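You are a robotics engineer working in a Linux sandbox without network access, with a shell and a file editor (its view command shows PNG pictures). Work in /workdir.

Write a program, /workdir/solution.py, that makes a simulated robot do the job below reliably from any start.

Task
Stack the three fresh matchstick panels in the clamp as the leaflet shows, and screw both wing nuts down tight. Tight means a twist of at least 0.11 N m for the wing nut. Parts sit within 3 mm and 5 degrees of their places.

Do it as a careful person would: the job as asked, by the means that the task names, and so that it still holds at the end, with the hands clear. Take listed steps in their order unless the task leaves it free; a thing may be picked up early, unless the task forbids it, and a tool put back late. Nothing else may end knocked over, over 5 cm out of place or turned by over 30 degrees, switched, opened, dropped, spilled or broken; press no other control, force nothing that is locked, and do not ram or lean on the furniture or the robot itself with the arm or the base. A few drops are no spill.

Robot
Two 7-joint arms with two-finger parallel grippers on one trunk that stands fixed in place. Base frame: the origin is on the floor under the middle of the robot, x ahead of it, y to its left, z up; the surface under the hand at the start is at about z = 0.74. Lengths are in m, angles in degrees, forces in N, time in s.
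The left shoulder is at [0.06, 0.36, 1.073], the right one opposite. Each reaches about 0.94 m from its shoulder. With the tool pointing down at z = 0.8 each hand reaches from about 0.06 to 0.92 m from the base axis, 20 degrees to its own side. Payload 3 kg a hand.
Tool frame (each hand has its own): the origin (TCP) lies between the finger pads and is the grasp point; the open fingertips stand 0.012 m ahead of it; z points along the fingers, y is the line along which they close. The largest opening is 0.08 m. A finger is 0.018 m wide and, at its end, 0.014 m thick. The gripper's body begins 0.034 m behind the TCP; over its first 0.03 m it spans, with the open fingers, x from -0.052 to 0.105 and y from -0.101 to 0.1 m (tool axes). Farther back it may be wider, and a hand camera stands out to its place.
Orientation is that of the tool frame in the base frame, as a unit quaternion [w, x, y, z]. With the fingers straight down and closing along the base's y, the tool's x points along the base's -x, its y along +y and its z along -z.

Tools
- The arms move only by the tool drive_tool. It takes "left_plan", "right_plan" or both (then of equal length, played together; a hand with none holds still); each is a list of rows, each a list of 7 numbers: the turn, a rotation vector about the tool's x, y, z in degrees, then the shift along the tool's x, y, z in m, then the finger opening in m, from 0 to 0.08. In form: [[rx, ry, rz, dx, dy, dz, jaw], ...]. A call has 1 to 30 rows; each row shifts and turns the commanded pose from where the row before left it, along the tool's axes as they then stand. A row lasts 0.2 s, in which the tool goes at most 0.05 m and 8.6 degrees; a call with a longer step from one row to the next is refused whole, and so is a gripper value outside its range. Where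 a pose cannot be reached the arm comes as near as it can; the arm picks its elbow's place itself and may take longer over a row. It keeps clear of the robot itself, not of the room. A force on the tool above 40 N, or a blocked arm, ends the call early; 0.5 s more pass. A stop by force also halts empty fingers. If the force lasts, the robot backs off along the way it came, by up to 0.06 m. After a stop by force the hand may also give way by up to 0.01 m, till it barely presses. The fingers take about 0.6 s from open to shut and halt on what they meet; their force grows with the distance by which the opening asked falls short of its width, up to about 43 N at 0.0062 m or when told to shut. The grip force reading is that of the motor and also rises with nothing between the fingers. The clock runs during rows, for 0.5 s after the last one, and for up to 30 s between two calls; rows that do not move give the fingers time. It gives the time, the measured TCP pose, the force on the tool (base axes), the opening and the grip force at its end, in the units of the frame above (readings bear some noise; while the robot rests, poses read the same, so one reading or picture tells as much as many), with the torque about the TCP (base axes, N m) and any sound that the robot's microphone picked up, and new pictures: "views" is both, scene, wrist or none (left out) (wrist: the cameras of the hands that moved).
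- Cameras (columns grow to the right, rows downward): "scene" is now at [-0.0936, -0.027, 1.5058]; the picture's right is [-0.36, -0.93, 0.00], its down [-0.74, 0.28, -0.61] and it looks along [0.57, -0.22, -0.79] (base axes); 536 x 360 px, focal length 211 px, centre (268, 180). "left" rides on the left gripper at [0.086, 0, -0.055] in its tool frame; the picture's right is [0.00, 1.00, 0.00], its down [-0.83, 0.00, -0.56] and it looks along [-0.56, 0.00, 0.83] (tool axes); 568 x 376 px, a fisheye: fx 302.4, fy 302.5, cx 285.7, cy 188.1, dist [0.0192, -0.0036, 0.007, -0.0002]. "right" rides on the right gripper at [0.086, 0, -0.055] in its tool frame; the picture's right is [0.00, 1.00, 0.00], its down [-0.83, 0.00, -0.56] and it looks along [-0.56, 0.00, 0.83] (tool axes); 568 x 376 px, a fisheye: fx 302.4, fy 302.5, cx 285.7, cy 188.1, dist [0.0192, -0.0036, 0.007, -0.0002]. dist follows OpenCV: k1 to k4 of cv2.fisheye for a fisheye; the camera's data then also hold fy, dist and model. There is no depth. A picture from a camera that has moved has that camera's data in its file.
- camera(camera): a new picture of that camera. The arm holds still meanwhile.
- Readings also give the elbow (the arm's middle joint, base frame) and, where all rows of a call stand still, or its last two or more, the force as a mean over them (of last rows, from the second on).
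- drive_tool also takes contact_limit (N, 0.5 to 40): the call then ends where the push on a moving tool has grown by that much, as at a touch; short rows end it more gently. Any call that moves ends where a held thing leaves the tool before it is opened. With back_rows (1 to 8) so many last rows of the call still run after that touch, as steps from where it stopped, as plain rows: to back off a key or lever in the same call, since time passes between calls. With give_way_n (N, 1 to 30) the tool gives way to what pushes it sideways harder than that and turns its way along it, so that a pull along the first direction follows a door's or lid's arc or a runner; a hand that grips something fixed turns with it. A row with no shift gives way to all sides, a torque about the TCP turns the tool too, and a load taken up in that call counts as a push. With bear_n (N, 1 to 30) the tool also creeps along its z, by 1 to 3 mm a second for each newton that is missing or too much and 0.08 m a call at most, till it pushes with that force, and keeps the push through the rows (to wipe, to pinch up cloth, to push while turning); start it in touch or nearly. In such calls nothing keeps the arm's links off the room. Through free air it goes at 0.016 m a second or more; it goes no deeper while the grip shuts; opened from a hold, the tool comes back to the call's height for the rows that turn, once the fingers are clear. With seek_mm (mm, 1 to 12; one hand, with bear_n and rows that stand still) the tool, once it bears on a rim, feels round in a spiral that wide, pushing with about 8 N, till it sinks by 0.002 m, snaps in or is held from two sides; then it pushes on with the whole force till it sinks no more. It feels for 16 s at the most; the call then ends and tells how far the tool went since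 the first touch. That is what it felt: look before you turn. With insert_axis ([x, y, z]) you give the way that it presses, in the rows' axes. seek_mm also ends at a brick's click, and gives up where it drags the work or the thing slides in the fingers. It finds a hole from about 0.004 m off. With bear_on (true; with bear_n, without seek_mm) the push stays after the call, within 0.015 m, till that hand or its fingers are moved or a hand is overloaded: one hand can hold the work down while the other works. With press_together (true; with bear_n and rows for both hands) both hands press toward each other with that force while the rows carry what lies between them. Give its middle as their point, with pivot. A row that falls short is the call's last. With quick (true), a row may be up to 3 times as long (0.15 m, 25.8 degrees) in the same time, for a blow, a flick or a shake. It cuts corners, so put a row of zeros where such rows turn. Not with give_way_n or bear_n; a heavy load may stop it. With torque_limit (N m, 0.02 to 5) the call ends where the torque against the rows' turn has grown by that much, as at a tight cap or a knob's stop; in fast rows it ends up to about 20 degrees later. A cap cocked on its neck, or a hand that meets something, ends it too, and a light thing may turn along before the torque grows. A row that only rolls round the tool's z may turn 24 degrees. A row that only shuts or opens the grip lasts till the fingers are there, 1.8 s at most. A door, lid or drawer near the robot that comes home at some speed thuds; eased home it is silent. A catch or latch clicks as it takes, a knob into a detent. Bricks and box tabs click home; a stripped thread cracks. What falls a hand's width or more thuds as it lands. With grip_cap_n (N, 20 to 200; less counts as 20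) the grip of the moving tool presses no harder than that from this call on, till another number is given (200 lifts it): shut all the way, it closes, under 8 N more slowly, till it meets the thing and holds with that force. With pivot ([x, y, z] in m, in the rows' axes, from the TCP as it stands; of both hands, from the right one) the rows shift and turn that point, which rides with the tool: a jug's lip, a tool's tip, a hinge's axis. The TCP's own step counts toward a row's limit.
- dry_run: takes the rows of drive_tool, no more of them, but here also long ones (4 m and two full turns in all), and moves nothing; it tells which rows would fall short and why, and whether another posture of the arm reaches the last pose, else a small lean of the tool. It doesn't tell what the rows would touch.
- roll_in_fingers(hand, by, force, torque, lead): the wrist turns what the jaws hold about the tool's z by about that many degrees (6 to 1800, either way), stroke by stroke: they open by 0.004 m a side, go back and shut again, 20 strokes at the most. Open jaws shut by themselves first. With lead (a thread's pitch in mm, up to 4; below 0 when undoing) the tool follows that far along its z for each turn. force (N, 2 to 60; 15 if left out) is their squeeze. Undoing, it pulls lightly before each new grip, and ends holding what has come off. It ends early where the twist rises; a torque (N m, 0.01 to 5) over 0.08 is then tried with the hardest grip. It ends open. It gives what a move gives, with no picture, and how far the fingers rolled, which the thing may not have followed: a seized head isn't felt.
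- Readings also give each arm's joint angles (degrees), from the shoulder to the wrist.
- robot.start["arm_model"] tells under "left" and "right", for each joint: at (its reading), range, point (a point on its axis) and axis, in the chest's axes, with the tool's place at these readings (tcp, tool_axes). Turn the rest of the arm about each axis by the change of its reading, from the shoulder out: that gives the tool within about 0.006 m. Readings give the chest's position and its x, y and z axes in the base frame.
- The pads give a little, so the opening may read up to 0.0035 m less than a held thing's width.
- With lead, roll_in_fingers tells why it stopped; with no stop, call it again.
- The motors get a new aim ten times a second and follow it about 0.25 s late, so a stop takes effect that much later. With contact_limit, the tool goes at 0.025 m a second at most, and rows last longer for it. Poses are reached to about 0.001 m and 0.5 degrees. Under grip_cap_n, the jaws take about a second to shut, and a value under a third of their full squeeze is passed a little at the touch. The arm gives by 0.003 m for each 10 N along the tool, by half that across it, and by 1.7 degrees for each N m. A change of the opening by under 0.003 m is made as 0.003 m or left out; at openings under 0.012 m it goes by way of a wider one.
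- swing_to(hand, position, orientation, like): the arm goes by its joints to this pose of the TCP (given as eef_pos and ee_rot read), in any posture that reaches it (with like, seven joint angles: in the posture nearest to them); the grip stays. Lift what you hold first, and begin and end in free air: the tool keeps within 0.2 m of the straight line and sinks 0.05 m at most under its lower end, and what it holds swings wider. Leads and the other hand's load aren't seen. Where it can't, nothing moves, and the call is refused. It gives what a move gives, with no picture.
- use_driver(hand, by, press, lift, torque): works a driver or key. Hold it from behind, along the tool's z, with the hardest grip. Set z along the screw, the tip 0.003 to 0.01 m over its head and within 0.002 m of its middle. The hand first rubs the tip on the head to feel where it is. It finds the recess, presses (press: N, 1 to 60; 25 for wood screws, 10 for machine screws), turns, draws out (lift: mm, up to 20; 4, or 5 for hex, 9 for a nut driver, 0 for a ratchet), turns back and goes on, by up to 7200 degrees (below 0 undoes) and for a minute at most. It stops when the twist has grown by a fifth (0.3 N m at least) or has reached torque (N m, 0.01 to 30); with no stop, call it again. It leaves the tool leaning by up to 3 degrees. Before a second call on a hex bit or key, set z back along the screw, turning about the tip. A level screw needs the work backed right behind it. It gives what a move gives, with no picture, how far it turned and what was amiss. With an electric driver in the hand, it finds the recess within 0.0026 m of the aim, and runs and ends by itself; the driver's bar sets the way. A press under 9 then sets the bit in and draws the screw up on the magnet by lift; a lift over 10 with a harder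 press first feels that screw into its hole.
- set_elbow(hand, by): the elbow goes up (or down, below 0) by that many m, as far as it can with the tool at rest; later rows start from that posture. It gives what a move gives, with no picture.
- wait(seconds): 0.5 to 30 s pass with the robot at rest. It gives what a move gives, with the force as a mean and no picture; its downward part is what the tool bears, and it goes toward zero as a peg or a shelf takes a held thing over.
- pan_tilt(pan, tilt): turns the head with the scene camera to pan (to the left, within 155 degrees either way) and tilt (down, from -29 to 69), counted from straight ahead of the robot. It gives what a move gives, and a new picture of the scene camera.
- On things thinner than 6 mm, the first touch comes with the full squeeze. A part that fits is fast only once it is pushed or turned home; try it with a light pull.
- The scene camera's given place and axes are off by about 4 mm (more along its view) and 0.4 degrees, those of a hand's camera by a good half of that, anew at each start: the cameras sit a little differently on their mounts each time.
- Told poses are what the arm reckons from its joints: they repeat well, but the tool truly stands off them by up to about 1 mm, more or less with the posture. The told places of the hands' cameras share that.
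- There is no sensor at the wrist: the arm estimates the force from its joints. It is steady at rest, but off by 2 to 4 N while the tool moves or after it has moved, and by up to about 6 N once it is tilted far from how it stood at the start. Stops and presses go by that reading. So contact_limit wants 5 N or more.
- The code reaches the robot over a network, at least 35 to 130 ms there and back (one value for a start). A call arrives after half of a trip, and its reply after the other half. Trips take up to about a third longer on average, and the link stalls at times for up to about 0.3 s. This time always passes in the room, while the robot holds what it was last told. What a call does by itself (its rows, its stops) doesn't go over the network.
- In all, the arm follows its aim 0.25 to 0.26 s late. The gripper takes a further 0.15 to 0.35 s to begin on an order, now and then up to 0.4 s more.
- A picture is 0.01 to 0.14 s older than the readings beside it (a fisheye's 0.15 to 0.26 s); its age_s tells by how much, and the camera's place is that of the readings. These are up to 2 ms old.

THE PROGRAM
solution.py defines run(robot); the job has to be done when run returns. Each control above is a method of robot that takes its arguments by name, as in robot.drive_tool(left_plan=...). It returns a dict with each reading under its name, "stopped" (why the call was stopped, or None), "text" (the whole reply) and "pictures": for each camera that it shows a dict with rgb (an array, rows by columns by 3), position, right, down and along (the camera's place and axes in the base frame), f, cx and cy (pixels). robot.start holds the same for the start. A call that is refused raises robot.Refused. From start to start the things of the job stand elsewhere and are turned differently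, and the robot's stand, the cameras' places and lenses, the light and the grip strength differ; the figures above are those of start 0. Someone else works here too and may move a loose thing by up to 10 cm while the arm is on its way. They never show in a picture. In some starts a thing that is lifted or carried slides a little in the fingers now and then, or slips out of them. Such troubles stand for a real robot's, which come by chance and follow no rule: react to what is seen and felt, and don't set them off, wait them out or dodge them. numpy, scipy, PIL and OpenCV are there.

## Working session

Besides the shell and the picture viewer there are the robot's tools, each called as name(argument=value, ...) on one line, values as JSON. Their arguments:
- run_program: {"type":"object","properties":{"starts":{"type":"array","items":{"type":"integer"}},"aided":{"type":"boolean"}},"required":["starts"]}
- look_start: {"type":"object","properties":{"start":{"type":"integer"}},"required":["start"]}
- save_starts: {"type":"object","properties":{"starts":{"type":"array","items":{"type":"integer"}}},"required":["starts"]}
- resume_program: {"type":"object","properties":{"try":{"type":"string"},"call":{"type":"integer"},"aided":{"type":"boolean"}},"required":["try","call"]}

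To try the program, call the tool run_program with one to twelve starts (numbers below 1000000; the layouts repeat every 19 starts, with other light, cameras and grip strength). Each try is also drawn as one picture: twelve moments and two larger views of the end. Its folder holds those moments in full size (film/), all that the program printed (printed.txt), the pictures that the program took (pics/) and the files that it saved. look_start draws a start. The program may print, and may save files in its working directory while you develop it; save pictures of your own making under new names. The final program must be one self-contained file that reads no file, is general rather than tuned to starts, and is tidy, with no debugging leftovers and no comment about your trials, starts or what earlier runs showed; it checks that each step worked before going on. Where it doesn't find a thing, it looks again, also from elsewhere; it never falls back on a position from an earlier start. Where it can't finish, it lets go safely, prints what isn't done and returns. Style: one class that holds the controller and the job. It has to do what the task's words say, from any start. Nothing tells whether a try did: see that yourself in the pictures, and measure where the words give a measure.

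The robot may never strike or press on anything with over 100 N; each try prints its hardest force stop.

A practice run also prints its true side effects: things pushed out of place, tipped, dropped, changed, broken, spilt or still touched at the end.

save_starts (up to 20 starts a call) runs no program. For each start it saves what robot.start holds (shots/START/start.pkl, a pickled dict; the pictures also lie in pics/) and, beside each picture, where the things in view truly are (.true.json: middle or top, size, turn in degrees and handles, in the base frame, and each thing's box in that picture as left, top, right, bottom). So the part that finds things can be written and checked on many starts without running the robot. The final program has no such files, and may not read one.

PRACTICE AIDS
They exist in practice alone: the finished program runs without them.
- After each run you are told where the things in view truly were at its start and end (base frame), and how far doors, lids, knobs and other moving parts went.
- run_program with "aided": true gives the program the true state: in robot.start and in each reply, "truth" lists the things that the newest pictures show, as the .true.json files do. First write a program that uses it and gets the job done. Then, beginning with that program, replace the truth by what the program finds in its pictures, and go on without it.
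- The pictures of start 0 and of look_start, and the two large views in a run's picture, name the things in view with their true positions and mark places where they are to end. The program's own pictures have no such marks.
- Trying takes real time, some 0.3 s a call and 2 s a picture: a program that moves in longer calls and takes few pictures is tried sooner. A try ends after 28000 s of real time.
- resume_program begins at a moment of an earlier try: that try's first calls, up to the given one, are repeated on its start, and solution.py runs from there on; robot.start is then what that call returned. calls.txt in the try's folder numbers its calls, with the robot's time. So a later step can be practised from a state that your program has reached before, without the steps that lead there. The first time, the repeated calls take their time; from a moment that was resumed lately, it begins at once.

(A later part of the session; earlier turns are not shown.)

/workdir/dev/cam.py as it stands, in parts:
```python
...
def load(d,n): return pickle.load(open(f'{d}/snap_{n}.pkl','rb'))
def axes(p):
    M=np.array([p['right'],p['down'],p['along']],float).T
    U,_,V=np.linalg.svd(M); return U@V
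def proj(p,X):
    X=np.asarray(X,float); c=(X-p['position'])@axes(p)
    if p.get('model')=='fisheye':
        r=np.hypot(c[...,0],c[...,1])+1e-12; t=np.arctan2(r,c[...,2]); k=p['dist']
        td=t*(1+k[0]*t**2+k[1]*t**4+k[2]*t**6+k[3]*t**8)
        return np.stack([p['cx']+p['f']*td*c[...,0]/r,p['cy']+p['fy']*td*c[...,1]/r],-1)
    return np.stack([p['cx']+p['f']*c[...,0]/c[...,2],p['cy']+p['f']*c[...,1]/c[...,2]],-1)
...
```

View /workdir/dev/a.png

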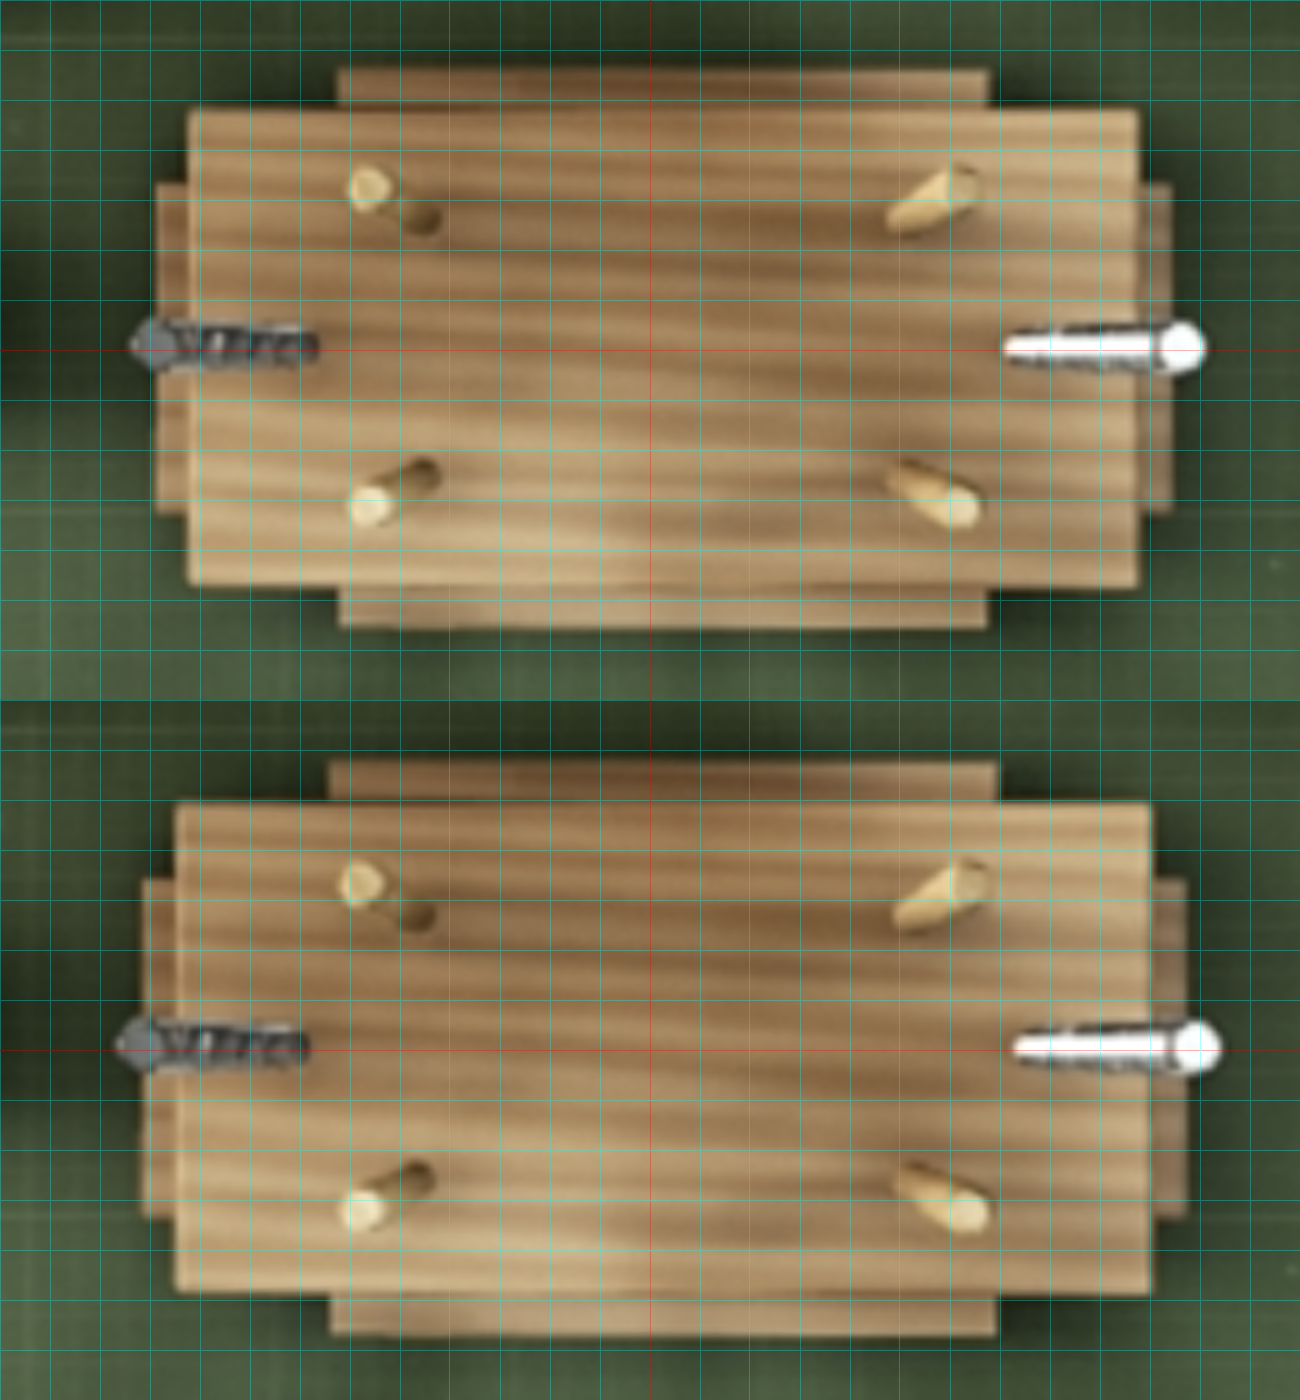

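View /workdir/dev/b.png

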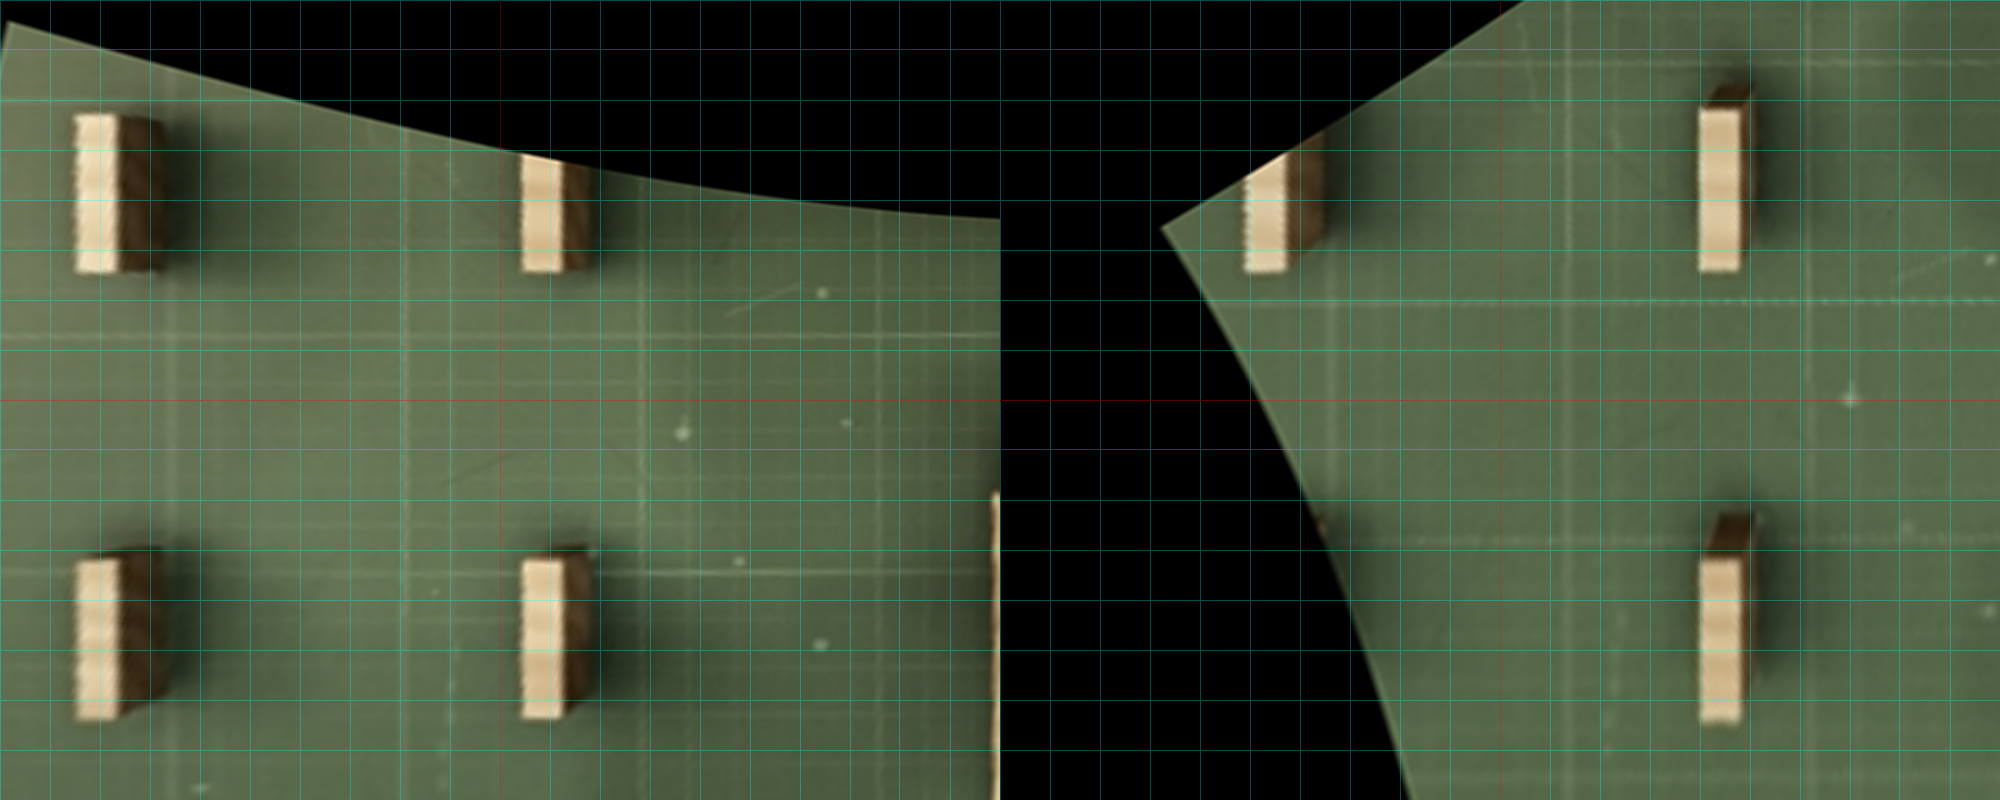

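```bash
mkdir -p /workdir/src && cd /workdir && cat > src/00_head.py <<'E'
"""Stack three matchstick panels in the clamp and screw both wing nuts down.

The leaflet's order is panel, caul, panel, caul, panel, beam, two collars, two wing nuts.
Things are found by colour and shape in the pictures of the hand cameras, and measured by
fitting their edges. Poses are 4 x 4 matrices, lengths are in m and angles in degrees.
"""
import itertools
from types import SimpleNamespace

import cv2
import numpy as np
from scipy.spatial import ConvexHull
from scipy.spatial.transform import Rotation

HANDS = ("left", "right")
TABLE = 0.740
MAT = TABLE + 0.012
RISER = MAT + 0.010
BED = MAT + 0.018
MAT_COLOUR = np.array([0.875, 1.0, 0.745], np.float32)

# Sizes of the kit. A part's origin is its middle, the bed's the middle of its top.
SIZE = {"panel": (0.133, 0.042, 0.0075), "caul": (0.176, 0.042, 0.010), "beam": (0.176, 0.042, 0.018),
        "collar": (0.022, 0.022, 0.011), "nut": (0.040, 0.018, 0.021), "bed": (0.190, 0.096, 0.018)}
COLOUR = {"panel": "wood", "caul": "white", "beam": "teal", "collar": "black", "nut": "brass", "bed": "wood"}
SLABS = ("panel", "caul", "beam")
STUD_X, STUD_TOP, HOLE = 0.072, 0.084, 0.0048
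WING = ((7, 2.5), (13, 4), (20, 15), (19.3, 19.5), (17, 21), (12.5, 21), (7, 11))
ORDER = ("panel", "caul", "panel", "caul", "panel", "beam", "collar", "collar", "nut", "nut")


class ClampJob:
E
cat > src/10_geom.py <<'E'
    # ---------------------------------------------------------------- geometry

    @staticmethod
    def pose(at=(0, 0, 0), x=0.0, y=0.0, z=0.0):
        """The pose at a place, turned about x, then y, then z."""
        pose = np.eye(4)
        pose[:3, :3] = Rotation.from_euler("xyz", [x, y, z], degrees=True).as_matrix()
        pose[:3, 3] = at
        return pose

    @staticmethod
    def moved(pose, shift=(0, 0, 0), turn=(0, 0, 0)):
        """A pose shifted, and turned about its own origin by a rotation vector, in the outer axes."""
        out = pose.copy()
        out[:3, :3] = cv2.Rodrigues(np.radians(np.array(turn, float)))[0] @ pose[:3, :3]
        out[:3, 3] += shift
        return out

    @staticmethod
    def gap(start, end):
        """The shift and the turn that take one pose to another."""
        return end[:3, 3] - start[:3, 3], np.degrees(Rotation.from_matrix(end[:3, :3] @ start[:3, :3].T).as_rotvec())

    @staticmethod
    def apply(pose, points):
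        return np.asarray(points) @ pose[:3, :3].T + pose[:3, 3]

    @staticmethod
    def yaw(pose):
        return np.degrees(np.arctan2(pose[1, 0], pose[0, 0]))

    @staticmethod
    def tilt(pose):
        return np.degrees(np.arccos(np.clip(pose[2, 2], -1, 1)))

    @staticmethod
    def box(x, y, z):
        return np.array(list(itertools.product(x, y, z)), float)

    @staticmethod
    def rod(radius, z, at=(0, 0), sides=24):
        turns = np.arange(sides) * 2 * np.pi / sides
        return np.array([(at[0] + radius * np.cos(a), at[1] + radius * np.sin(a), h) for a in turns for h in z])

    @staticmethod
    def planes(corners):
        """The faces of a convex solid: a point p is inside where all n.p + d are below zero."""
        return np.unique(ConvexHull(corners).equations.round(7), axis=0)

    def model(self, solids, holes=(), spacing=0.003):
        """A union of convex solids, given as (corners, colour), with points along its edges.

        Each edge point has its direction and the normals of the two faces that meet there.
        Solids without a colour only hide things. A hole is (x, z of its rim, radius).
        """
        edges = []
        for corners, colour in solids:
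            hull = ConvexHull(corners)
            for face, others in enumerate(hull.neighbors if colour else []):
                for k, other in enumerate(others):
                    normals = hull.equations[[face, other], :3]
                    if other > face and normals[0] @ normals[1] < 0.999:
                        a, b = corners[np.delete(hull.simplices[face], k)]
                        length = np.linalg.norm(b - a)
                        count = int(np.ceil(length / spacing))
                        edges += [(a + (b - a) * (i + 0.5) / count, (b - a) / length, *normals, colour, False)
                                  for i in range(count)]
        for x, z, radius in holes:
            for c, s, _ in self.rod(1, [0], sides=20):
                edges.append(((x + radius * c, radius * s, z), (-s, c, 0), (0, 0, np.sign(z)), (-c, -s, 0),
                              solids[0][1], True))
        points, along, first, second, colours, rim = (np.array(column) for column in zip(*edges))
        return SimpleNamespace(points=points, along=along, first=first, second=second, colours=colours, rim=rim,
                               solids=[corners for corners, _ in solids],
                               planes=[self.planes(corners) for corners, _ in solids])

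    def kit_models(self):
        """The shapes of the parts and of the bed with its studs, guide pins and cleats."""
        models = {}
        for kind in SLABS:
            x, y, z = np.array(SIZE[kind]) / 2
            holes = [] if kind == "panel" else [(a, b, HOLE) for a in (-STUD_X, STUD_X) for b in (-z, z)]
            models[kind] = self.model([(self.box((-x, x), (-y, y), (-z, z)), COLOUR[kind])], holes)
        radius, _, z = np.array(SIZE["collar"]) / 2
        models["collar"] = self.model([(self.rod(radius, (-z, z), sides=40), "black")],
                                      [(0, -z, HOLE), (0, z, HOLE)], 0.0015)
        z = SIZE["nut"][2] / 2
        wings = [np.array([(side * a / 1000, y, b / 1000 - z) for a, b in WING for y in (-0.0019, 0.0019)])
                 for side in (-1, 1)]
        models["nut"] = self.model([(solid, "brass") for solid in [self.rod(0.009, (-z, 0.011 - z), sides=32)] + wings],
                                   [(0, -z, 0.0042), (0, 0.011 - z, 0.0042)], 0.0015)
        x, y, z = np.array(SIZE["bed"]) / (2, 2, 1)
        solids = [(self.box((-x, x), (-y, y), (-z, 0)), "wood")]
        for side in (-1, 1):
            solids += [(self.rod(0.004, (0, STUD_TOP), (side * STUD_X, 0)), "steel"),
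                       (self.box((-0.0665, 0.0665), (side * 0.049, side * 0.057), (-z, -0.008)), None),
                       (self.box((side * 0.096, side * 0.104), (-0.0335, 0.0335), (-z, -0.008)), None)]
            solids += [(self.rod(0.0036, (0, 0.052), (side * 0.0475, b), 8), None) for b in (-0.026, 0.026)]
        models["bed"] = self.model(solids)
        return models

E
cat > src/20_vision.py <<'E'
    # ---------------------------------------------------------------- pictures

    def make_view(self, hand, picture, tool, jaw):
        """A picture with its colours scaled so that the mat has its known colour, and its camera."""
        image = cv2.GaussianBlur(picture["rgb"].astype(np.float32), (0, 0), 0.6)
        red, green, blue = np.moveaxis(image, 2, 0)
        mat = (green > 1.03 * red) & (green > 1.15 * blue) & (red > 0.98 * blue) & (green > 25)
        if mat.mean() > 0.04:
            self.gain[hand] = MAT_COLOUR / np.median(image[mat], axis=0)
        told = np.eye(4)
        told[:3, :3] = Rotation.from_matrix(np.array([picture[k] for k in ("right", "down", "along")]).T).as_matrix()
        told[:3, 3] = picture["position"]
        return SimpleNamespace(hand=hand, image=image * self.gain[hand], told=told, tool=tool, lens=picture,
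                               hiders=[(tool, planes) for planes in self.finger_planes(jaw)])

    def finger_planes(self, jaw):
        """The fingers and the gripper's body with some room round them, as they stand in the camera's way."""
        solids = [self.box((-0.05, 0.024), (-0.11, 0.11), (-0.08, -0.034))]
        for side in (-1, 1):
            inner = jaw / 2 - 0.001
            tip = self.box((-0.010, 0.010), (side * inner, side * (inner + 0.016)), (-0.010, 0.013))
            root = self.box((-0.013, 0.013), (side * (inner + 0.012), side * (inner + 0.045)), (-0.04, -0.03))
            solids += [tip, np.vstack([tip[tip[:, 2] < 0], root])]
        return [self.planes(solid) for solid in solids]

    def camera(self, view):
        return view.told @ self.mount[view.hand]

    def project(self, view, points, camera=None):
        """The pixels of points in a fisheye picture."""
        camera = self.camera(view) if camera is None else camera
        local = (points - camera[:3, 3]) @ camera[:3, :3]
        lens, radius = view.lens, np.hypot(local[..., 0], local[..., 1]) + 1e-12
        angle = np.arctan2(radius, local[..., 2])
        bent = np.minimum(angle, 1.4) ** 2
        scale = angle * (1 + bent * np.polyval(np.array(lens["dist"])[::-1], bent)) / radius
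        return local[..., :2] * scale[..., None] * (lens["f"], lens["fy"]) + (lens["cx"], lens["cy"])

    @staticmethod
    def sample(image, pixels):
        pixels = pixels.astype(np.float32)
        return cv2.remap(image, pixels[..., 0], pixels[..., 1], cv2.INTER_LINEAR)

    def in_sight(self, view, points, hiders=()):
        """Which points lie within the picture and behind none of the solids, given as (pose, planes)."""
        pixels = self.project(view, points)
        seen = ((pixels > 4) & (pixels < np.array(view.image.shape[1::-1]) - 5)).all(axis=1)
        eye = self.camera(view)[:3, 3]
        for pose, planes in [*view.hiders, *hiders]:
            normals = planes[:, :3] @ pose[:3, :3].T
            height = normals @ (eye - pose[:3, 3]) + planes[:, 3] + 0.0002
            rate = (points[seen] - eye) @ normals.T + 1e-12
            reach = -height / rate
            enters = np.where(rate < 0, reach, 0).max(axis=1, initial=0)
            seen[seen] = enters >= np.where(rate > 0, reach, 1).min(axis=1, initial=1)
        return seen

    @staticmethod
    def likeness(image, colour):
        """How much each pixel looks like one of the kit's materials, from 0 to 1."""
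        red, green, blue = np.moveaxis(image, -1, 0)
        light = (red + green + blue) / 3
        warm, yellow = (red - green) / (light + 0.08), (green - blue) / (light + 0.08)

        def ramp(value, low, high):
            return np.clip((value - low) / (high - low), 0, 1)

        grey = ramp(np.hypot(warm, yellow), 0.24, 0.12)
        if colour == "wood":
            return ramp(warm, -0.08, 0.02) * ramp(warm + yellow, 0.10, 0.24)
        if colour == "brass":
            return ramp(warm, -0.05, 0.06) * ramp(yellow, 0.25, 0.50)
        if colour == "teal":
            return ramp(-warm - yellow, 0.03, 0.20) * ramp(warm, -0.10, -0.22)
        if colour == "mat":
            return ramp(warm, -0.02, -0.08) * ramp(warm + yellow, -0.10, 0.02) * ramp(yellow, 0.10, 0.20)
        if colour == "white":
            return grey * ramp(light, 0.9, 2.1)
        if colour == "black":
            return grey * ramp(light, 1.3, 0.7)
        return grey

    # ---------------------------------------------------------------- measuring by edges

    def edge_matches(self, view, kind, pose, reach, hiders):
        """For the model's edge points that a view shows, the nearest fitting edge within so many pixels."""
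        model = self.models[kind]
        to_eye = self.apply(np.linalg.inv(pose), self.camera(view)[:3, 3]) - model.points
        to_eye /= np.linalg.norm(to_eye, axis=1, keepdims=True)
        first, second = (to_eye * model.first).sum(axis=1), (to_eye * model.second).sum(axis=1)
        outline = (first * second < 0) & ~model.rim
        sharp = (model.first * model.second).sum(axis=1) < 0.5
        crease = np.where(model.rim, first > 0.3, sharp & (np.minimum(first, second) > 0))
        chosen = np.flatnonzero(outline | crease)
        own = [(pose, planes) for planes in model.planes] if len(model.planes) > 1 else []
        chosen = chosen[self.in_sight(view, self.apply(pose, model.points[chosen]), [*own, *hiders])]
        if len(chosen) < 5:
            return None
        points = model.points[chosen]
        pixels = self.project(view, self.apply(pose, points))
        along = self.project(view, self.apply(pose, points + 1e-4 * model.along[chosen])) - pixels
        along /= np.linalg.norm(along, axis=1, keepdims=True) + 1e-12
        normal = along[:, ::-1] * (1, -1)
        outward = self.project(view, self.apply(pose, points + 1e-4 * (model.first + model.second)[chosen])) - pixels
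        normal *= np.where((normal * outward).sum(axis=1) < 0, -1, 1)[:, None]

        steps = np.arange(-2 * reach - 3, 2 * reach + 4) / 2
        lines = pixels[:, None] + steps[:, None] * normal[:, None]
        profile = sum(self.sample(view.image, lines + side * along[:, None]) for side in (-1, 0, 1)) / 3
        like = np.zeros(profile.shape[:2])
        for colour in np.unique(model.colours[chosen]):
            rows = model.colours[chosen] == colour
            like[rows] = self.likeness(profile[rows], colour)
        slope = np.linalg.norm(profile[:, 2:] - profile[:, :-2], axis=2)
        before, here, after = slope[:, 1:-3], slope[:, 2:-2], slope[:, 3:-1]
        inside, outside, steps = like[:, :-6], like[:, 6:], steps[3:-3]
        fits = np.where(outline[chosen, None], inside * (1 - 0.6 * outside), 0.5 * np.maximum(inside, outside))
        contrast = here / (profile[:, 3:-3].mean(axis=2) + 0.3)
        score = np.sqrt(contrast) * fits * ((here >= before) & (here > after) & (contrast > 0.04))
        rows, best = np.arange(len(chosen)), (score * np.exp(-(steps / reach) ** 2)).argmax(axis=1)
        before, here, after = before[rows, best], here[rows, best], after[rows, best]
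        offset = steps[best] + np.clip(0.25 * (after - before) / (2 * here - before - after + 1e-9), -0.25, 0.25)
        return SimpleNamespace(view=view, points=points, normal=normal, outline=outline[chosen],
                               found=pixels + offset[:, None] * normal, weight=np.minimum(score[rows, best] / 0.4, 1))

    def fit(self, kind, guess, views, spread, reaches=(8, 5, 3, 2, 2), hiders=(), calibrate=False):
        """Fit a thing's pose to its edges in some views; returns the pose and the share of edges that agree.

        spread tells how far the guess may be off along and about x, y and z, in m and degrees.
        With calibrate, the way that the camera sits on its mount is fitted as well.
        """
        hand = views[0].hand
        mount = self.mount[hand]
        scale = np.array([*spread, 0.3] + ([0.002] * 3 + [0.25] * 3 if calibrate else []))
        state = np.zeros(len(scale))

        def unpack(values):
            values = values * scale
            seat = self.moved(np.eye(4), values[7:10], values[10:]) if calibrate else None
            return self.moved(guess, values[:3], values[3:6]), values[6], seat

        def errors(values):
            pose, swell, seat = unpack(values)
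            return np.concatenate([
                ((self.project(m.view, self.apply(pose, m.points), m.view.told @ seat if calibrate else None)
                  - m.found) * m.normal).sum(axis=1) + swell * m.outline for m in matches])

        for reach in reaches:
            matches = [self.edge_matches(view, kind, unpack(state)[0], reach, hiders) for view in views]
            matches = [m for m in matches if m]
            if not matches:
                self.mount[hand] = mount
                return guess, 0.0
            weight = np.concatenate([m.weight for m in matches])
            error = errors(state)
            slopes = np.array([(errors(state + 1e-3 * unit) - error) / 1e-3 for unit in np.eye(len(state))]).T
            step = np.zeros(len(state))
            for tolerance in (reach, reach / 2, reach / 4, reach / 4):
                trust = weight / (1 + ((error + slopes @ step) / tolerance) ** 2) ** 2 / tolerance
                step = -np.linalg.solve(slopes.T @ (slopes * trust[:, None]) + np.eye(len(state)),
                                        slopes.T @ (trust * error) + state)
            state += step
            if calibrate:
                self.mount[hand] = unpack(state)[2]
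        outline = np.concatenate([m.outline for m in matches])
        agreed = (np.abs(errors(state)) < 1.2) & (weight > 0.25)
        self.dbg = matches, errors(state), unpack(state)
        return unpack(state)[0], agreed[outline].sum() / max(outline.sum(), 20)

E
cat > dev/h.py <<'E'
import sys,pickle,glob,time,numpy as np,cv2
from scipy.spatial.transform import Rotation as Rot
np.set_printoptions(suppress=True,linewidth=220,precision=2)
src=''.join(open(f).read() for f in sorted(glob.glob('/workdir/src/*.py')))
open('/workdir/dev/main.py','w').write(src)
sys.path.insert(0,'/workdir/dev')
from main import *
NAMES={'fresh panel':'panel','caul':'caul','clamp beam':'beam','collar':'collar','wing nut':'nut','clamp bed':'bed','clamp kit leaflet':'leaflet','clamp kit board':'board'}
def blank():
    j=ClampJob.__new__(ClampJob); j.models=j.kit_models(); j.mount={h:np.eye(4) for h in HANDS}; j.gain={h:np.full(3,1/110,np.float32) for h in HANDS}
    return j
def tool(pos,q):
    T=np.eye(4); T[:3,:3]=Rot.from_quat([q[1],q[2],q[3],q[0]]).as_matrix(); T[:3,3]=pos; return T
def loadset(s):
    d=pickle.load(open(f'/workdir/data/{s}.pkl','rb')); j=blank(); V=[]; T={}
    for v in d['views']:
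        w=j.make_view(v['hand'],v['pic'],tool(v['pos'],v['rot']),v['jaw']); w.tag=v['tag']; V.append(w)
        for t in v['truth']: T[(t['name'],round(t['centre'][0],2),round(t['centre'][1],2))]=t
    for t in d['start']['truth']: T[(t['name'],round(t['centre'][0],2),round(t['centre'][1],2))]=t
    things=[]
    for t in T.values():
        k=NAMES.get(t['name'])
        if k:
            c=np.array(t['centre'],float)
            if k=='bed': c[2]=BED
            if k=='panel': c[2]=RISER+0.00375
            if k in('collar','nut') and t['tilt'] in(0,180): c[2]=t['foot_top_z'][0]+SIZE[k][2]/2
            things.append((k,j.pose(c,z=t['yaw']),t))
    return j,V,things
def overlay(j,m,pose,sc=3,crop=True,pad=20):
    v=m.view; im=np.clip(v.image*110,0,255).astype(np.uint8)[:,:,::-1]
    px=j.project(v,j.apply(pose,m.points))
    lo=np.maximum(px.min(0)-pad,0).astype(int); hi=(px.max(0)+pad).astype(int)
    if not crop: lo=np.array([0,0]); hi=np.array([568,376])
    im=im[lo[1]:hi[1],lo[0]:hi[0]]
    if sc>20: sc=sc/max(im.shape[:2])
    im=cv2.resize(im,None,fx=sc,fy=sc,interpolation=cv2.INTER_CUBIC)
    for p,f,w,o in zip(px,m.found,m.weight,m.outline):
        a=tuple(np.round((p-lo+.5)*sc-.5).astype(int)); b=tuple(np.round((f-lo+.5)*sc-.5).astype(int))
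        if w>0.1: cv2.line(im,a,b,(0,0,255),1)
        cv2.circle(im,a,1,((0,255,0) if o else (255,255,0)) if w>0.25 else (255,0,255),-1)
    return im
def sheet(ims,cols,out):
    h=max(i.shape[0] for i in ims); w=max(i.shape[1] for i in ims); o=np.zeros((h*((len(ims)+cols-1)//cols),w*cols,3),np.uint8)
    for k,i in enumerate(ims): o[k//cols*h:k//cols*h+i.shape[0],k%cols*w:k%cols*w+i.shape[1]]=i
    cv2.imwrite(out,o)
E
cat > dev/t1.py <<'E'
from h import *
for s in map(int,sys.argv[1:]):
    j,V,things=loadset(s); bed=[p for k,p,t in things if k=='bed'][0]
    for h in HANDS:
        vs=[v for v in V if v.hand==h and v.tag in('bed',)]
        t=time.time()
        p,q=j.fit('bed',bed,vs,(.005,.005,.0005,.1,.1,2),reaches=(12,8,5,3,2,2),calibrate=True)
        sh,tu=j.gap(bed,p); m=j.gap(np.eye(4),j.mount[h])
        print(s,h[0],'bed',sh*1000,tu,'q%.2f'%q,'mount',m[0]*1000,m[1],'rms %.2f'%np.median(abs(j.dbg[1])),'swell %.2f'%j.dbg[2][1],'%.1fs'%(time.time()-t))
        ims=[overlay(j,m,p,600) for m in j.dbg[0]]
        if h=='left': all_=ims
        else: sheet(all_+ims,3,'dev/a.png')
E
python dev/t1.py $(seq 17 -1 0)
```

```text
17 l bed [ 0.64  0.13 -0.23] [-0.05 -0.03  0.05] q0.75 mount [ 1.7   2.   -3.04] [ 0.18  0.03 -0.04] rms 0.47 swell -0.64 0.1s
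17 r bed [ 0.36  0.31 -0.15] [0.02 0.03 0.04] q0.73 mount [ 1.34  1.45 -2.06] [0.22 0.1  0.02] rms 0.62 swell -0.37 0.1s
16 l bed [ 0.34 -0.94  0.16] [ 0.01 -0.    0.08] q0.67 mount [-2.12  1.49  3.99] [ 0.31 -0.04  0.05] rms 0.57 swell -0.48 0.1s
16 r bed [-0.16  0.16  0.07] [-0.1  -0.01 -0.3 ] q0.77 mount [-0.05  0.89  2.01] [ 0.46 -0.12 -0.09] rms 0.57 swell -0.26 0.1s
15 l bed [ 0.03  2.03 -0.24] [-0.01  0.01  0.14] q0.72 mount [-1.18  0.53 -4.31] [ 0.22 -0.08 -0.  ] rms 0.55 swell -0.44 0.1s
15 r bed [-0.2  -0.09 -0.23] [-0.01  0.   -0.08] q0.74 mount [ 1.14  2.01 -3.13] [ 0.1  -0.13 -0.13] rms 0.47 swell -0.37 0.1s
14 l bed [-0.29  0.09 -0.05] [-0.02 -0.03  0.13] q0.70 mount [-2.04  3.14  1.08] [-0.01 -0.08  0.02] rms 0.50 swell -0.12 0.1s
14 r bed [-0.25  0.21 -0.28] [-0.01 -0.11 -0.01] q0.71 mount [-1.73 -1.62 -6.87] [ 0.09 -0.02  0.04] rms 0.64 swell -0.20 0.1s
13 l bed [ 0.08  0.24 -0.32] [-0.1   0.05 -0.04] q0.78 mount [ 0.31  1.91 -4.96] [ 0.12 -0.14 -0.1 ] rms 0.54 swell -0.36 0.1s
13 r bed [-0.25 -0.21  0.03] [-0.05 -0.13 -0.03] q0.74 mount [ 0.19 -0.98  0.16] [0.02 0.18 0.12] rms 0.54 swell -0.27 0.1s
12 l bed [ 1.84  1.71 -0.11] [ 0.02 -0.03  0.23] q0.76 mount [ 0.15  0.41 -1.59] [ 0.08 -0.02 -0.01] rms 0.49 swell -0.48 0.1s
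12 r bed [-0.29 -0.23 -0.3 ] [-0.1   0.01 -0.23] q0.71 mount [ 0.44  0.84 -5.36] [0.15 0.25 0.14] rms 0.51 swell -0.64 0.1s
11 l bed [ 1.04 -0.38  0.27] [-0.14  0.03 -0.03] q0.78 mount [1.84 1.78 6.29] [ 0.26  0.08 -0.01] rms 0.43 swell -0.39 0.1s
11 r bed [ 0.88 -0.54 -0.05] [-0.06 -0.07 -0.24] q0.73 mount [ 0.47 -0.38 -0.85] [-0.02 -0.01 -0.02] rms 0.57 swell -0.43 0.1s
10 l bed [ 0.54  0.16 -0.01] [-0.04  0.04 -0.22] q0.71 mount [-1.2   3.08  1.78] [-0.02 -0.    0.03] rms 0.51 swell -0.19 0.1s
10 r bed [ 0.81  0.13 -0.06] [ 0.02 -0.08  0.04] q0.67 mount [ 1.58  1.08 -0.2 ] [0.08 0.12 0.02] rms 0.65 swell -0.34 0.1s
9 l bed [-0.04 -0.65 -0.07] [-0.08  0.01  0.36] q0.78 mount [-0.22  2.22  0.36] [-0.01  0.06  0.07] rms 0.48 swell -0.31 0.1s
9 r bed [ 0.67  0.44 -0.09] [-0.13 -0.11 -0.25] q0.74 mount [ 2.    0.62 -1.43] [ 0.21  0.05 -0.04] rms 0.61 swell -0.21 0.1s
8 l bed [ 0.68  0.11 -0.08] [ 0.01 -0.03 -0.05] q0.79 mount [0.56 2.72 0.2 ] [ 0.46  0.01 -0.01] rms 0.52 swell -0.44 0.1s
8 r bed [-0.6   0.93 -0.21] [-0.04 -0.03 -0.13] q0.76 mount [-0.31  0.65 -3.68] [0.25 0.08 0.08] rms 0.56 swell -0.19 0.1s
7 l bed [ 0.42 -0.8   0.22] [-0.07 -0.06  0.05] q0.67 mount [-0.65  0.04  4.37] [ 0.6  -0.02  0.01] rms 0.65 swell -0.22 0.1s
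7 r bed [0.8  1.15 0.06] [-0.14  0.01 -0.09] q0.64 mount [ 2.04 -0.42  0.8 ] [ 0.43 -0.13 -0.15] rms 0.69 swell -0.40 0.1s
6 l bed [ 0.28  0.15 -0.24] [-0.07 -0.02  0.2 ] q0.71 mount [ 1.93  2.17 -2.8 ] [ 0.17  0.03 -0.07] rms 0.59 swell -0.29 0.1s
6 r bed [0.23 0.19 0.06] [-0.   -0.05 -0.1 ] q0.69 mount [-0.91  0.85  1.99] [0.15 0.01 0.05] rms 0.64 swell -0.13 0.1s
5 l bed [ 0.34 -1.53 -0.24] [-0.06  0.08 -0.13] q0.69 mount [-0.43  2.4  -2.99] [0.93 0.04 0.03] rms 0.55 swell -0.05 0.1s
5 r bed [0.25 0.4  0.09] [-0.12 -0.02  0.05] q0.74 mount [-0.25  1.52  2.56] [0.4  0.02 0.03] rms 0.48 swell -0.49 0.1s
4 l bed [ 0.16 -0.41 -0.07] [ 0.11 -0.06 -0.16] q0.78 mount [ 1.89  0.29 -1.41] [ 0.17  0.08 -0.  ] rms 0.50 swell -0.34 0.1s
4 r bed [0.37 0.13 0.05] [-0.06 -0.07  0.02] q0.73 mount [ 0.09 -0.49  0.3 ] [0.1  0.06 0.03] rms 0.48 swell -0.49 0.1s
3 l bed [ 1.51  0.01 -0.17] [-0.06 -0.05  0.03] q0.66 mount [ 0.35  0.15 -3.06] [0.23 0.05 0.02] rms 0.64 swell -0.23 0.1s
3 r bed [ 0.21 -0.48 -0.06] [-0.09  0.02  0.03] q0.81 mount [ 2.03  1.16 -0.38] [ 0.34 -0.01 -0.09] rms 0.47 swell -0.33 0.1s
2 l bed [ 1.72  2.42 -0.1 ] [-0.    0.01  0.  ] q0.80 mount [ 0.87  1.35 -1.15] [ 0.19 -0.07 -0.08] rms 0.55 swell -0.29 0.1s
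2 r bed [ 0.06  0.5  -0.31] [-0.09 -0.03 -0.06] q0.81 mount [-1.25  3.25 -3.61] [0.29 0.16 0.14] rms 0.49 swell -0.23 0.1s
1 l bed [-0.56 -1.01  0.04] [ 0.01  0.01 -0.02] q0.70 mount [2.29 1.14 1.42] [0.35 0.35 0.16] rms 0.60 swell -0.41 0.1s
1 r bed [ 0.1   0.09 -0.15] [ 0.02 -0.04 -0.01] q0.76 mount [ 0.05  0.32 -2.77] [0.11 0.03 0.02] rms 0.51 swell -0.22 0.1s
0 l bed [-1.23 -0.28  0.09] [-0.05  0.02 -0.18] q0.66 mount [1.09 0.35 1.74] [0.29 0.26 0.14] rms 0.60 swell -0.60 0.1s
0 r bed [ 0.27  0.79 -0.  ] [-0.08 -0.08  0.16] q0.78 mount [-0.69  1.83  1.02] [ 0.22 -0.22 -0.12] rms 0.46 swell -0.46 0.1s
```

View /workdir/dev/a.png

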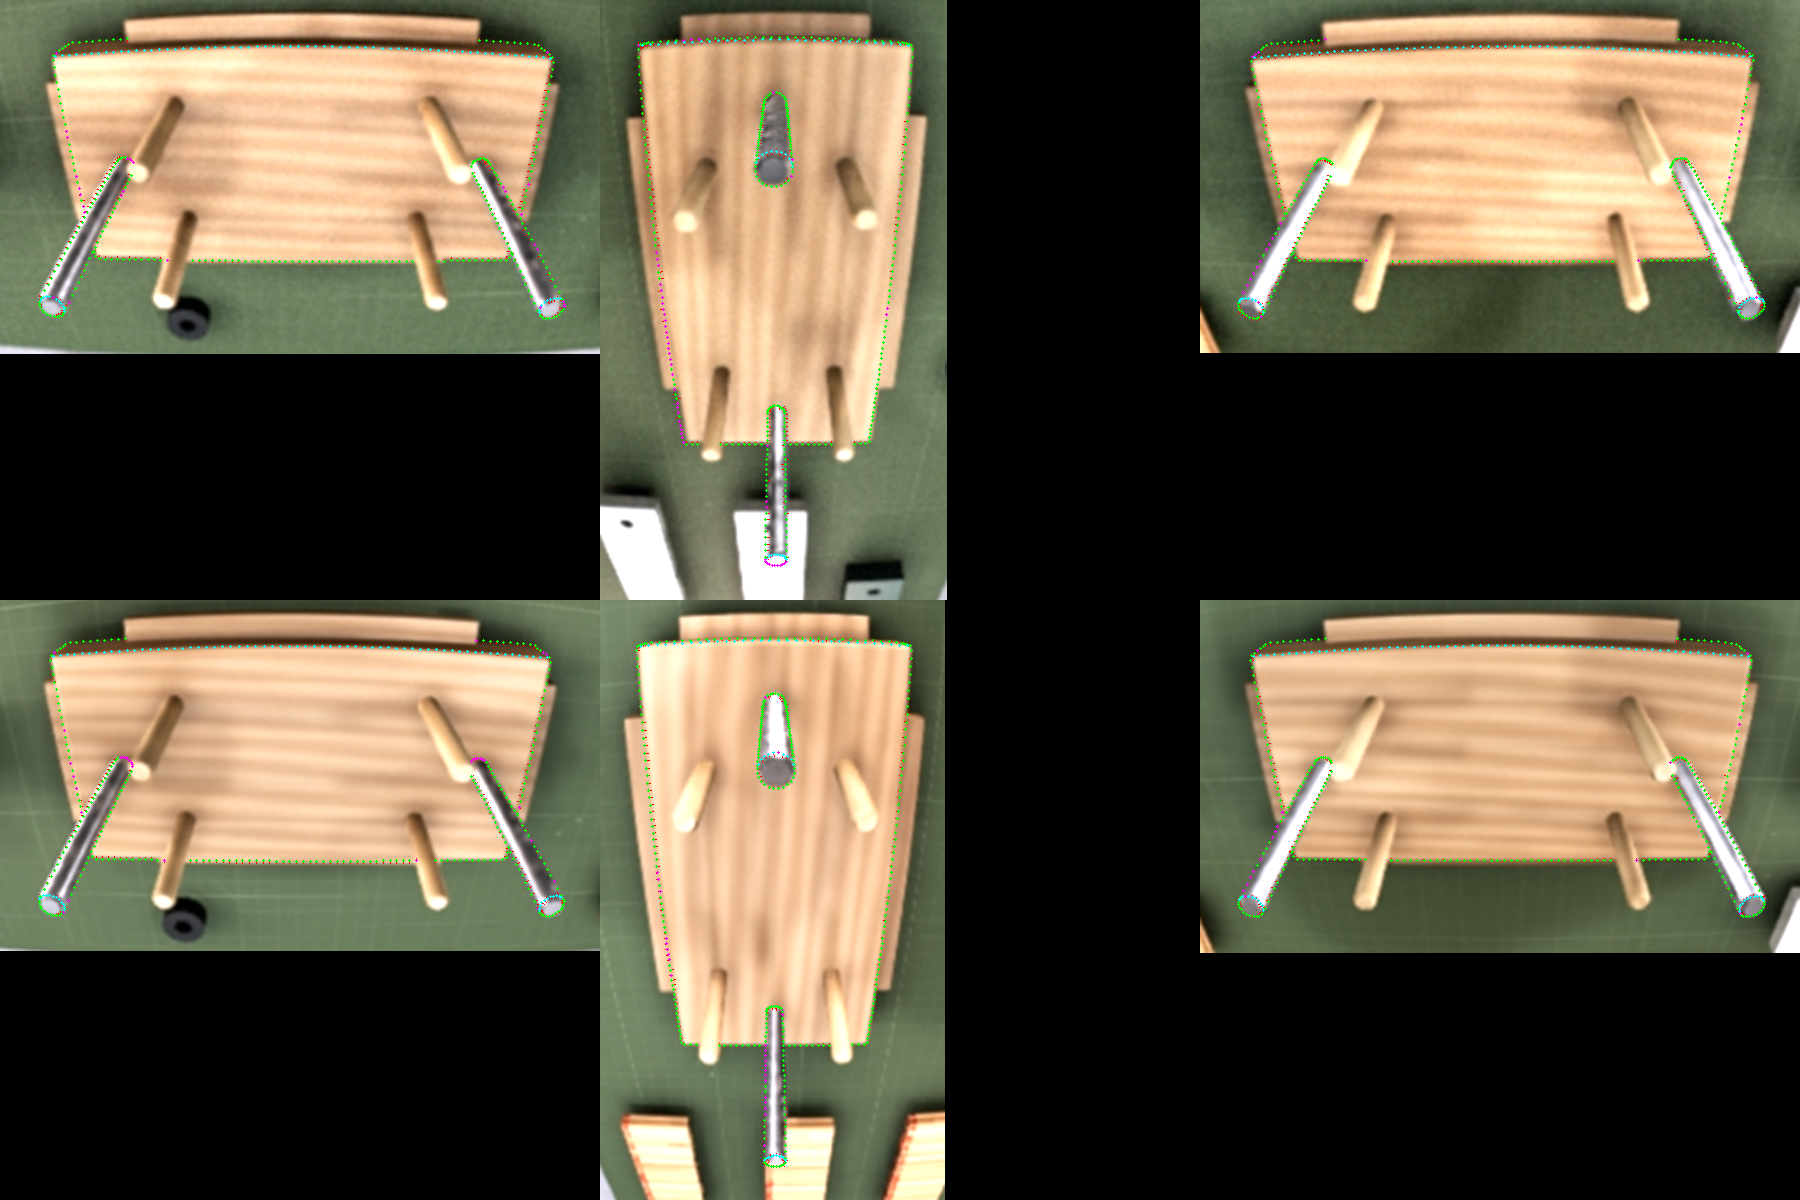

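```bash
cd /workdir && python - <<'E'
import re
s=open('src/20_vision.py').read()
s=s.replace('''        slope = np.linalg.norm(profile[:, 2:] - profile[:, :-2], axis=2)
''','''        light = profile.mean(axis=2)
        shiny = model.colours[chosen] == "steel"
        profile[shiny] = 3 * (profile[shiny] - light[shiny, :, None])
        slope = np.linalg.norm(profile[:, 2:] - profile[:, :-2], axis=2)
''').replace("contrast = here / (profile[:, 3:-3].mean(axis=2) + 0.3)","contrast = here / (light[:, 3:-3] + 0.3)")
open('src/20_vision.py','w').write(s)
E
cat > dev/t2.py <<'E'
from h import *
from scipy.optimize import least_squares
import scipy.sparse as sp
D=[]
for s in range(18):
    j,V,things=loadset(s); bed=[p for k,p,t in things if k=='bed'][0]
    for h in HANDS:
        vs=[v for v in V if v.hand==h and v.tag in('bed','survey')]
        p,q=j.fit('bed',bed,vs,(.005,.005,.0005,.1,.1,2),reaches=(12,8,5,3,3,3),calibrate=True)
        ms=j.dbg[0]
        for m in ms: m.view=SimpleNamespace(told=m.view.told,hand=h,tag=m.view.tag,lens={k:x for k,x in m.view.lens.items() if k!='rgb'})
        D.append((s,h,bed,p,j.mount[h],ms))
    del V
pickle.dump(D,open('/tmp/D.pkl','wb'))
E
python dev/t2.py; cat > dev/t3.py <<'E'
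from h import *
D=pickle.load(open('/tmp/D.pkl','rb')); j=blank()
# shared: dx, dy (bed half dims), stud radius, stud top, stud x, cx, cy, fscale, swell bed, swell stud, k1
def res(d,g,l):
    s,h,bed,p,mo,ms=d; P=j.moved(bed,l[:3]*1e-3,(0,0,l[3])); M=j.moved(np.eye(4),l[4:7]*1e-3,l[7:10]); out=[]
    for m in ms:
        X=m.points.copy(); st=X[:,2]>-1e-6; st&=np.hypot(abs(X[:,0])-STUD_X,X[:,1])<0.0045
        X[~st,0]*=1+g[0]/95; X[~st,1]*=1+g[1]/48
        c=np.zeros_like(X); c[:,0]=np.sign(X[:,0])*STUD_X
        X[st,:2]=c[st,:2]*(1+g[4]/72)+(X-c)[st,:2]*(1+g[2]/4); X[st,2]*=1+g[3]/84
        L=dict(m.view.lens); L['cx']+=g[5]; L['cy']+=g[6]; L['f']*=1+g[7]/100; L['fy']*=1+g[7]/100; L['dist']=L['dist']+np.array([g[10]/100,0,0,0])
        e=((j.project(SimpleNamespace(lens=L),j.apply(P,X),m.view.told@M)-m.found)*m.normal).sum(1)+m.outline*np.where(st,g[9],g[8])
        out.append(e)
    return np.concatenate(out)
free=[int(a) for a in sys.argv[1].split(',')]
g=np.zeros(11); Ls=[]
for d in D:
    a=j.gap(d[2],d[3]); b=j.gap(np.eye(4),d[4]); Ls.append(np.r_[a[0]*1e3,a[1][2],b[0]*1e3,b[1]])
sig=np.array([1,1,.5,.3,1.5,1.5,2.5,.25,.25,.25])
for it in range(5):
    H=np.eye(len(free))*1e-3; b=np.zeros(len(free)); keep=[]; E=[]
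    for d,l in zip(D,Ls):
        e=res(d,g,l); w=np.concatenate([m.weight for m in d[5]])/(1+(e/.6)**2)**2/4; E.append(np.median(abs(e)))
        Jg=np.array([(res(d,g+1e-3*np.eye(11)[k],l)-e)/1e-3 for k in free]).T; Jl=np.array([(res(d,g,l+1e-3*u)-e)/1e-3 for u in np.eye(10)]).T
        A=np.linalg.inv(Jl.T@(Jl*w[:,None])+np.diag(sig**-2)); B=Jl.T@(Jg*w[:,None]); c=Jl.T@(w*e)+l/sig**2
        H+=Jg.T@(Jg*w[:,None])-B.T@A@B; b+=Jg.T@(w*e)-B.T@A@c; keep.append((A,B,c))
    dg=-np.linalg.solve(H,b); g[free]+=dg
    for l,(A,B,c) in zip(Ls,keep): l-=A@(c+B@dg)
print('g',g,'med',np.mean(E)); print('mean',np.mean(Ls,0)); print('std ',np.std(Ls,0))
E
python dev/t3.py 8; python dev/t3.py 0,1,2,3,4,5,6,8,9;  python dev/t3.py 0,1,2,3,4,5,6,7,8,9,10
```

```text
g [ 0.    0.    0.    0.    0.    0.    0.    0.   -0.54  0.    0.  ] med 0.4726210491677776
mean [ 0.18 -0.01  0.    0.08  0.16  0.39 -0.6   0.03  0.07 -0.08]
std  [0.57 0.71 0.15 0.15 1.23 1.05 2.88 0.13 0.17 0.14]
g [ 0.04  0.03  0.18 -0.6   0.2  -0.31 -0.22  0.   -0.6  -0.43  0.  ] med 0.4286509233100545
mean [ 0.19  0.02  0.01  0.08  0.11  0.05 -0.54  0.01  0.03 -0.08]
std  [0.58 0.72 0.17 0.16 1.24 1.02 2.88 0.14 0.17 0.14]
g [ 0.02  0.07  0.16 -0.66  0.22 -0.29 -0.15 -0.13 -0.67 -0.41  0.37] med 0.42251598798988715
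mean [ 0.2   0.02  0.03  0.09  0.12  0.06 -0.43  0.    0.03 -0.09]
std  [0.58 0.72 0.17 0.15 1.24 1.02 2.88 0.14 0.17 0.14]
```

```bash
cd /workdir && python - <<'E'
s=open('src/20_vision.py').read()
s=s.replace('(lens["f"], lens["fy"]) + (lens["cx"], lens["cy"])','(lens["f"], lens["fy"]) + (lens["cx"] - 0.5, lens["cy"] - 0.5)')
open('src/20_vision.py','w').write(s)
s=open('src/10_geom.py').read()
s=s.replace('''            solids += [(self.rod(0.004, (0, STUD_TOP), (side * STUD_X, 0)), "steel"),
''','''            solids += [(self.rod(0.0041, (0, STUD_TOP - 0.0005), (side * STUD_X, 0)), "steel"),
''')
open('src/10_geom.py','w').write(s)
E
cat > dev/t4.py <<'E'
from h import *
ims=[]
for s in map(int,sys.argv[1:]):
    j,V,things=loadset(s)
    X,Y=np.meshgrid(np.arange(0.2,1.0,0.002),np.arange(-0.85,0.55,0.002),indexing='ij'); P=np.stack([X,Y,X*0+TABLE],-1)
    acc=0;W=1e-9
    for v in V:
        if v.tag!='survey': continue
        seen=j.in_sight(v,P.reshape(-1,3)).reshape(X.shape); d=P-v.told[:3,3]; w=seen*(-d[...,2]/np.linalg.norm(d,axis=2))**8
        acc=acc+j.sample(v.image,j.project(v,P))*w[...,None]; W=W+w
    ims.append(np.clip(acc/W[...,None]*105,0,255).astype(np.uint8)[::-1,::-1,::-1])
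sheet(ims,2,'dev/a.png')
E
python dev/t4.py 0 5 6 9 11 14
```

```text
(no output)
```

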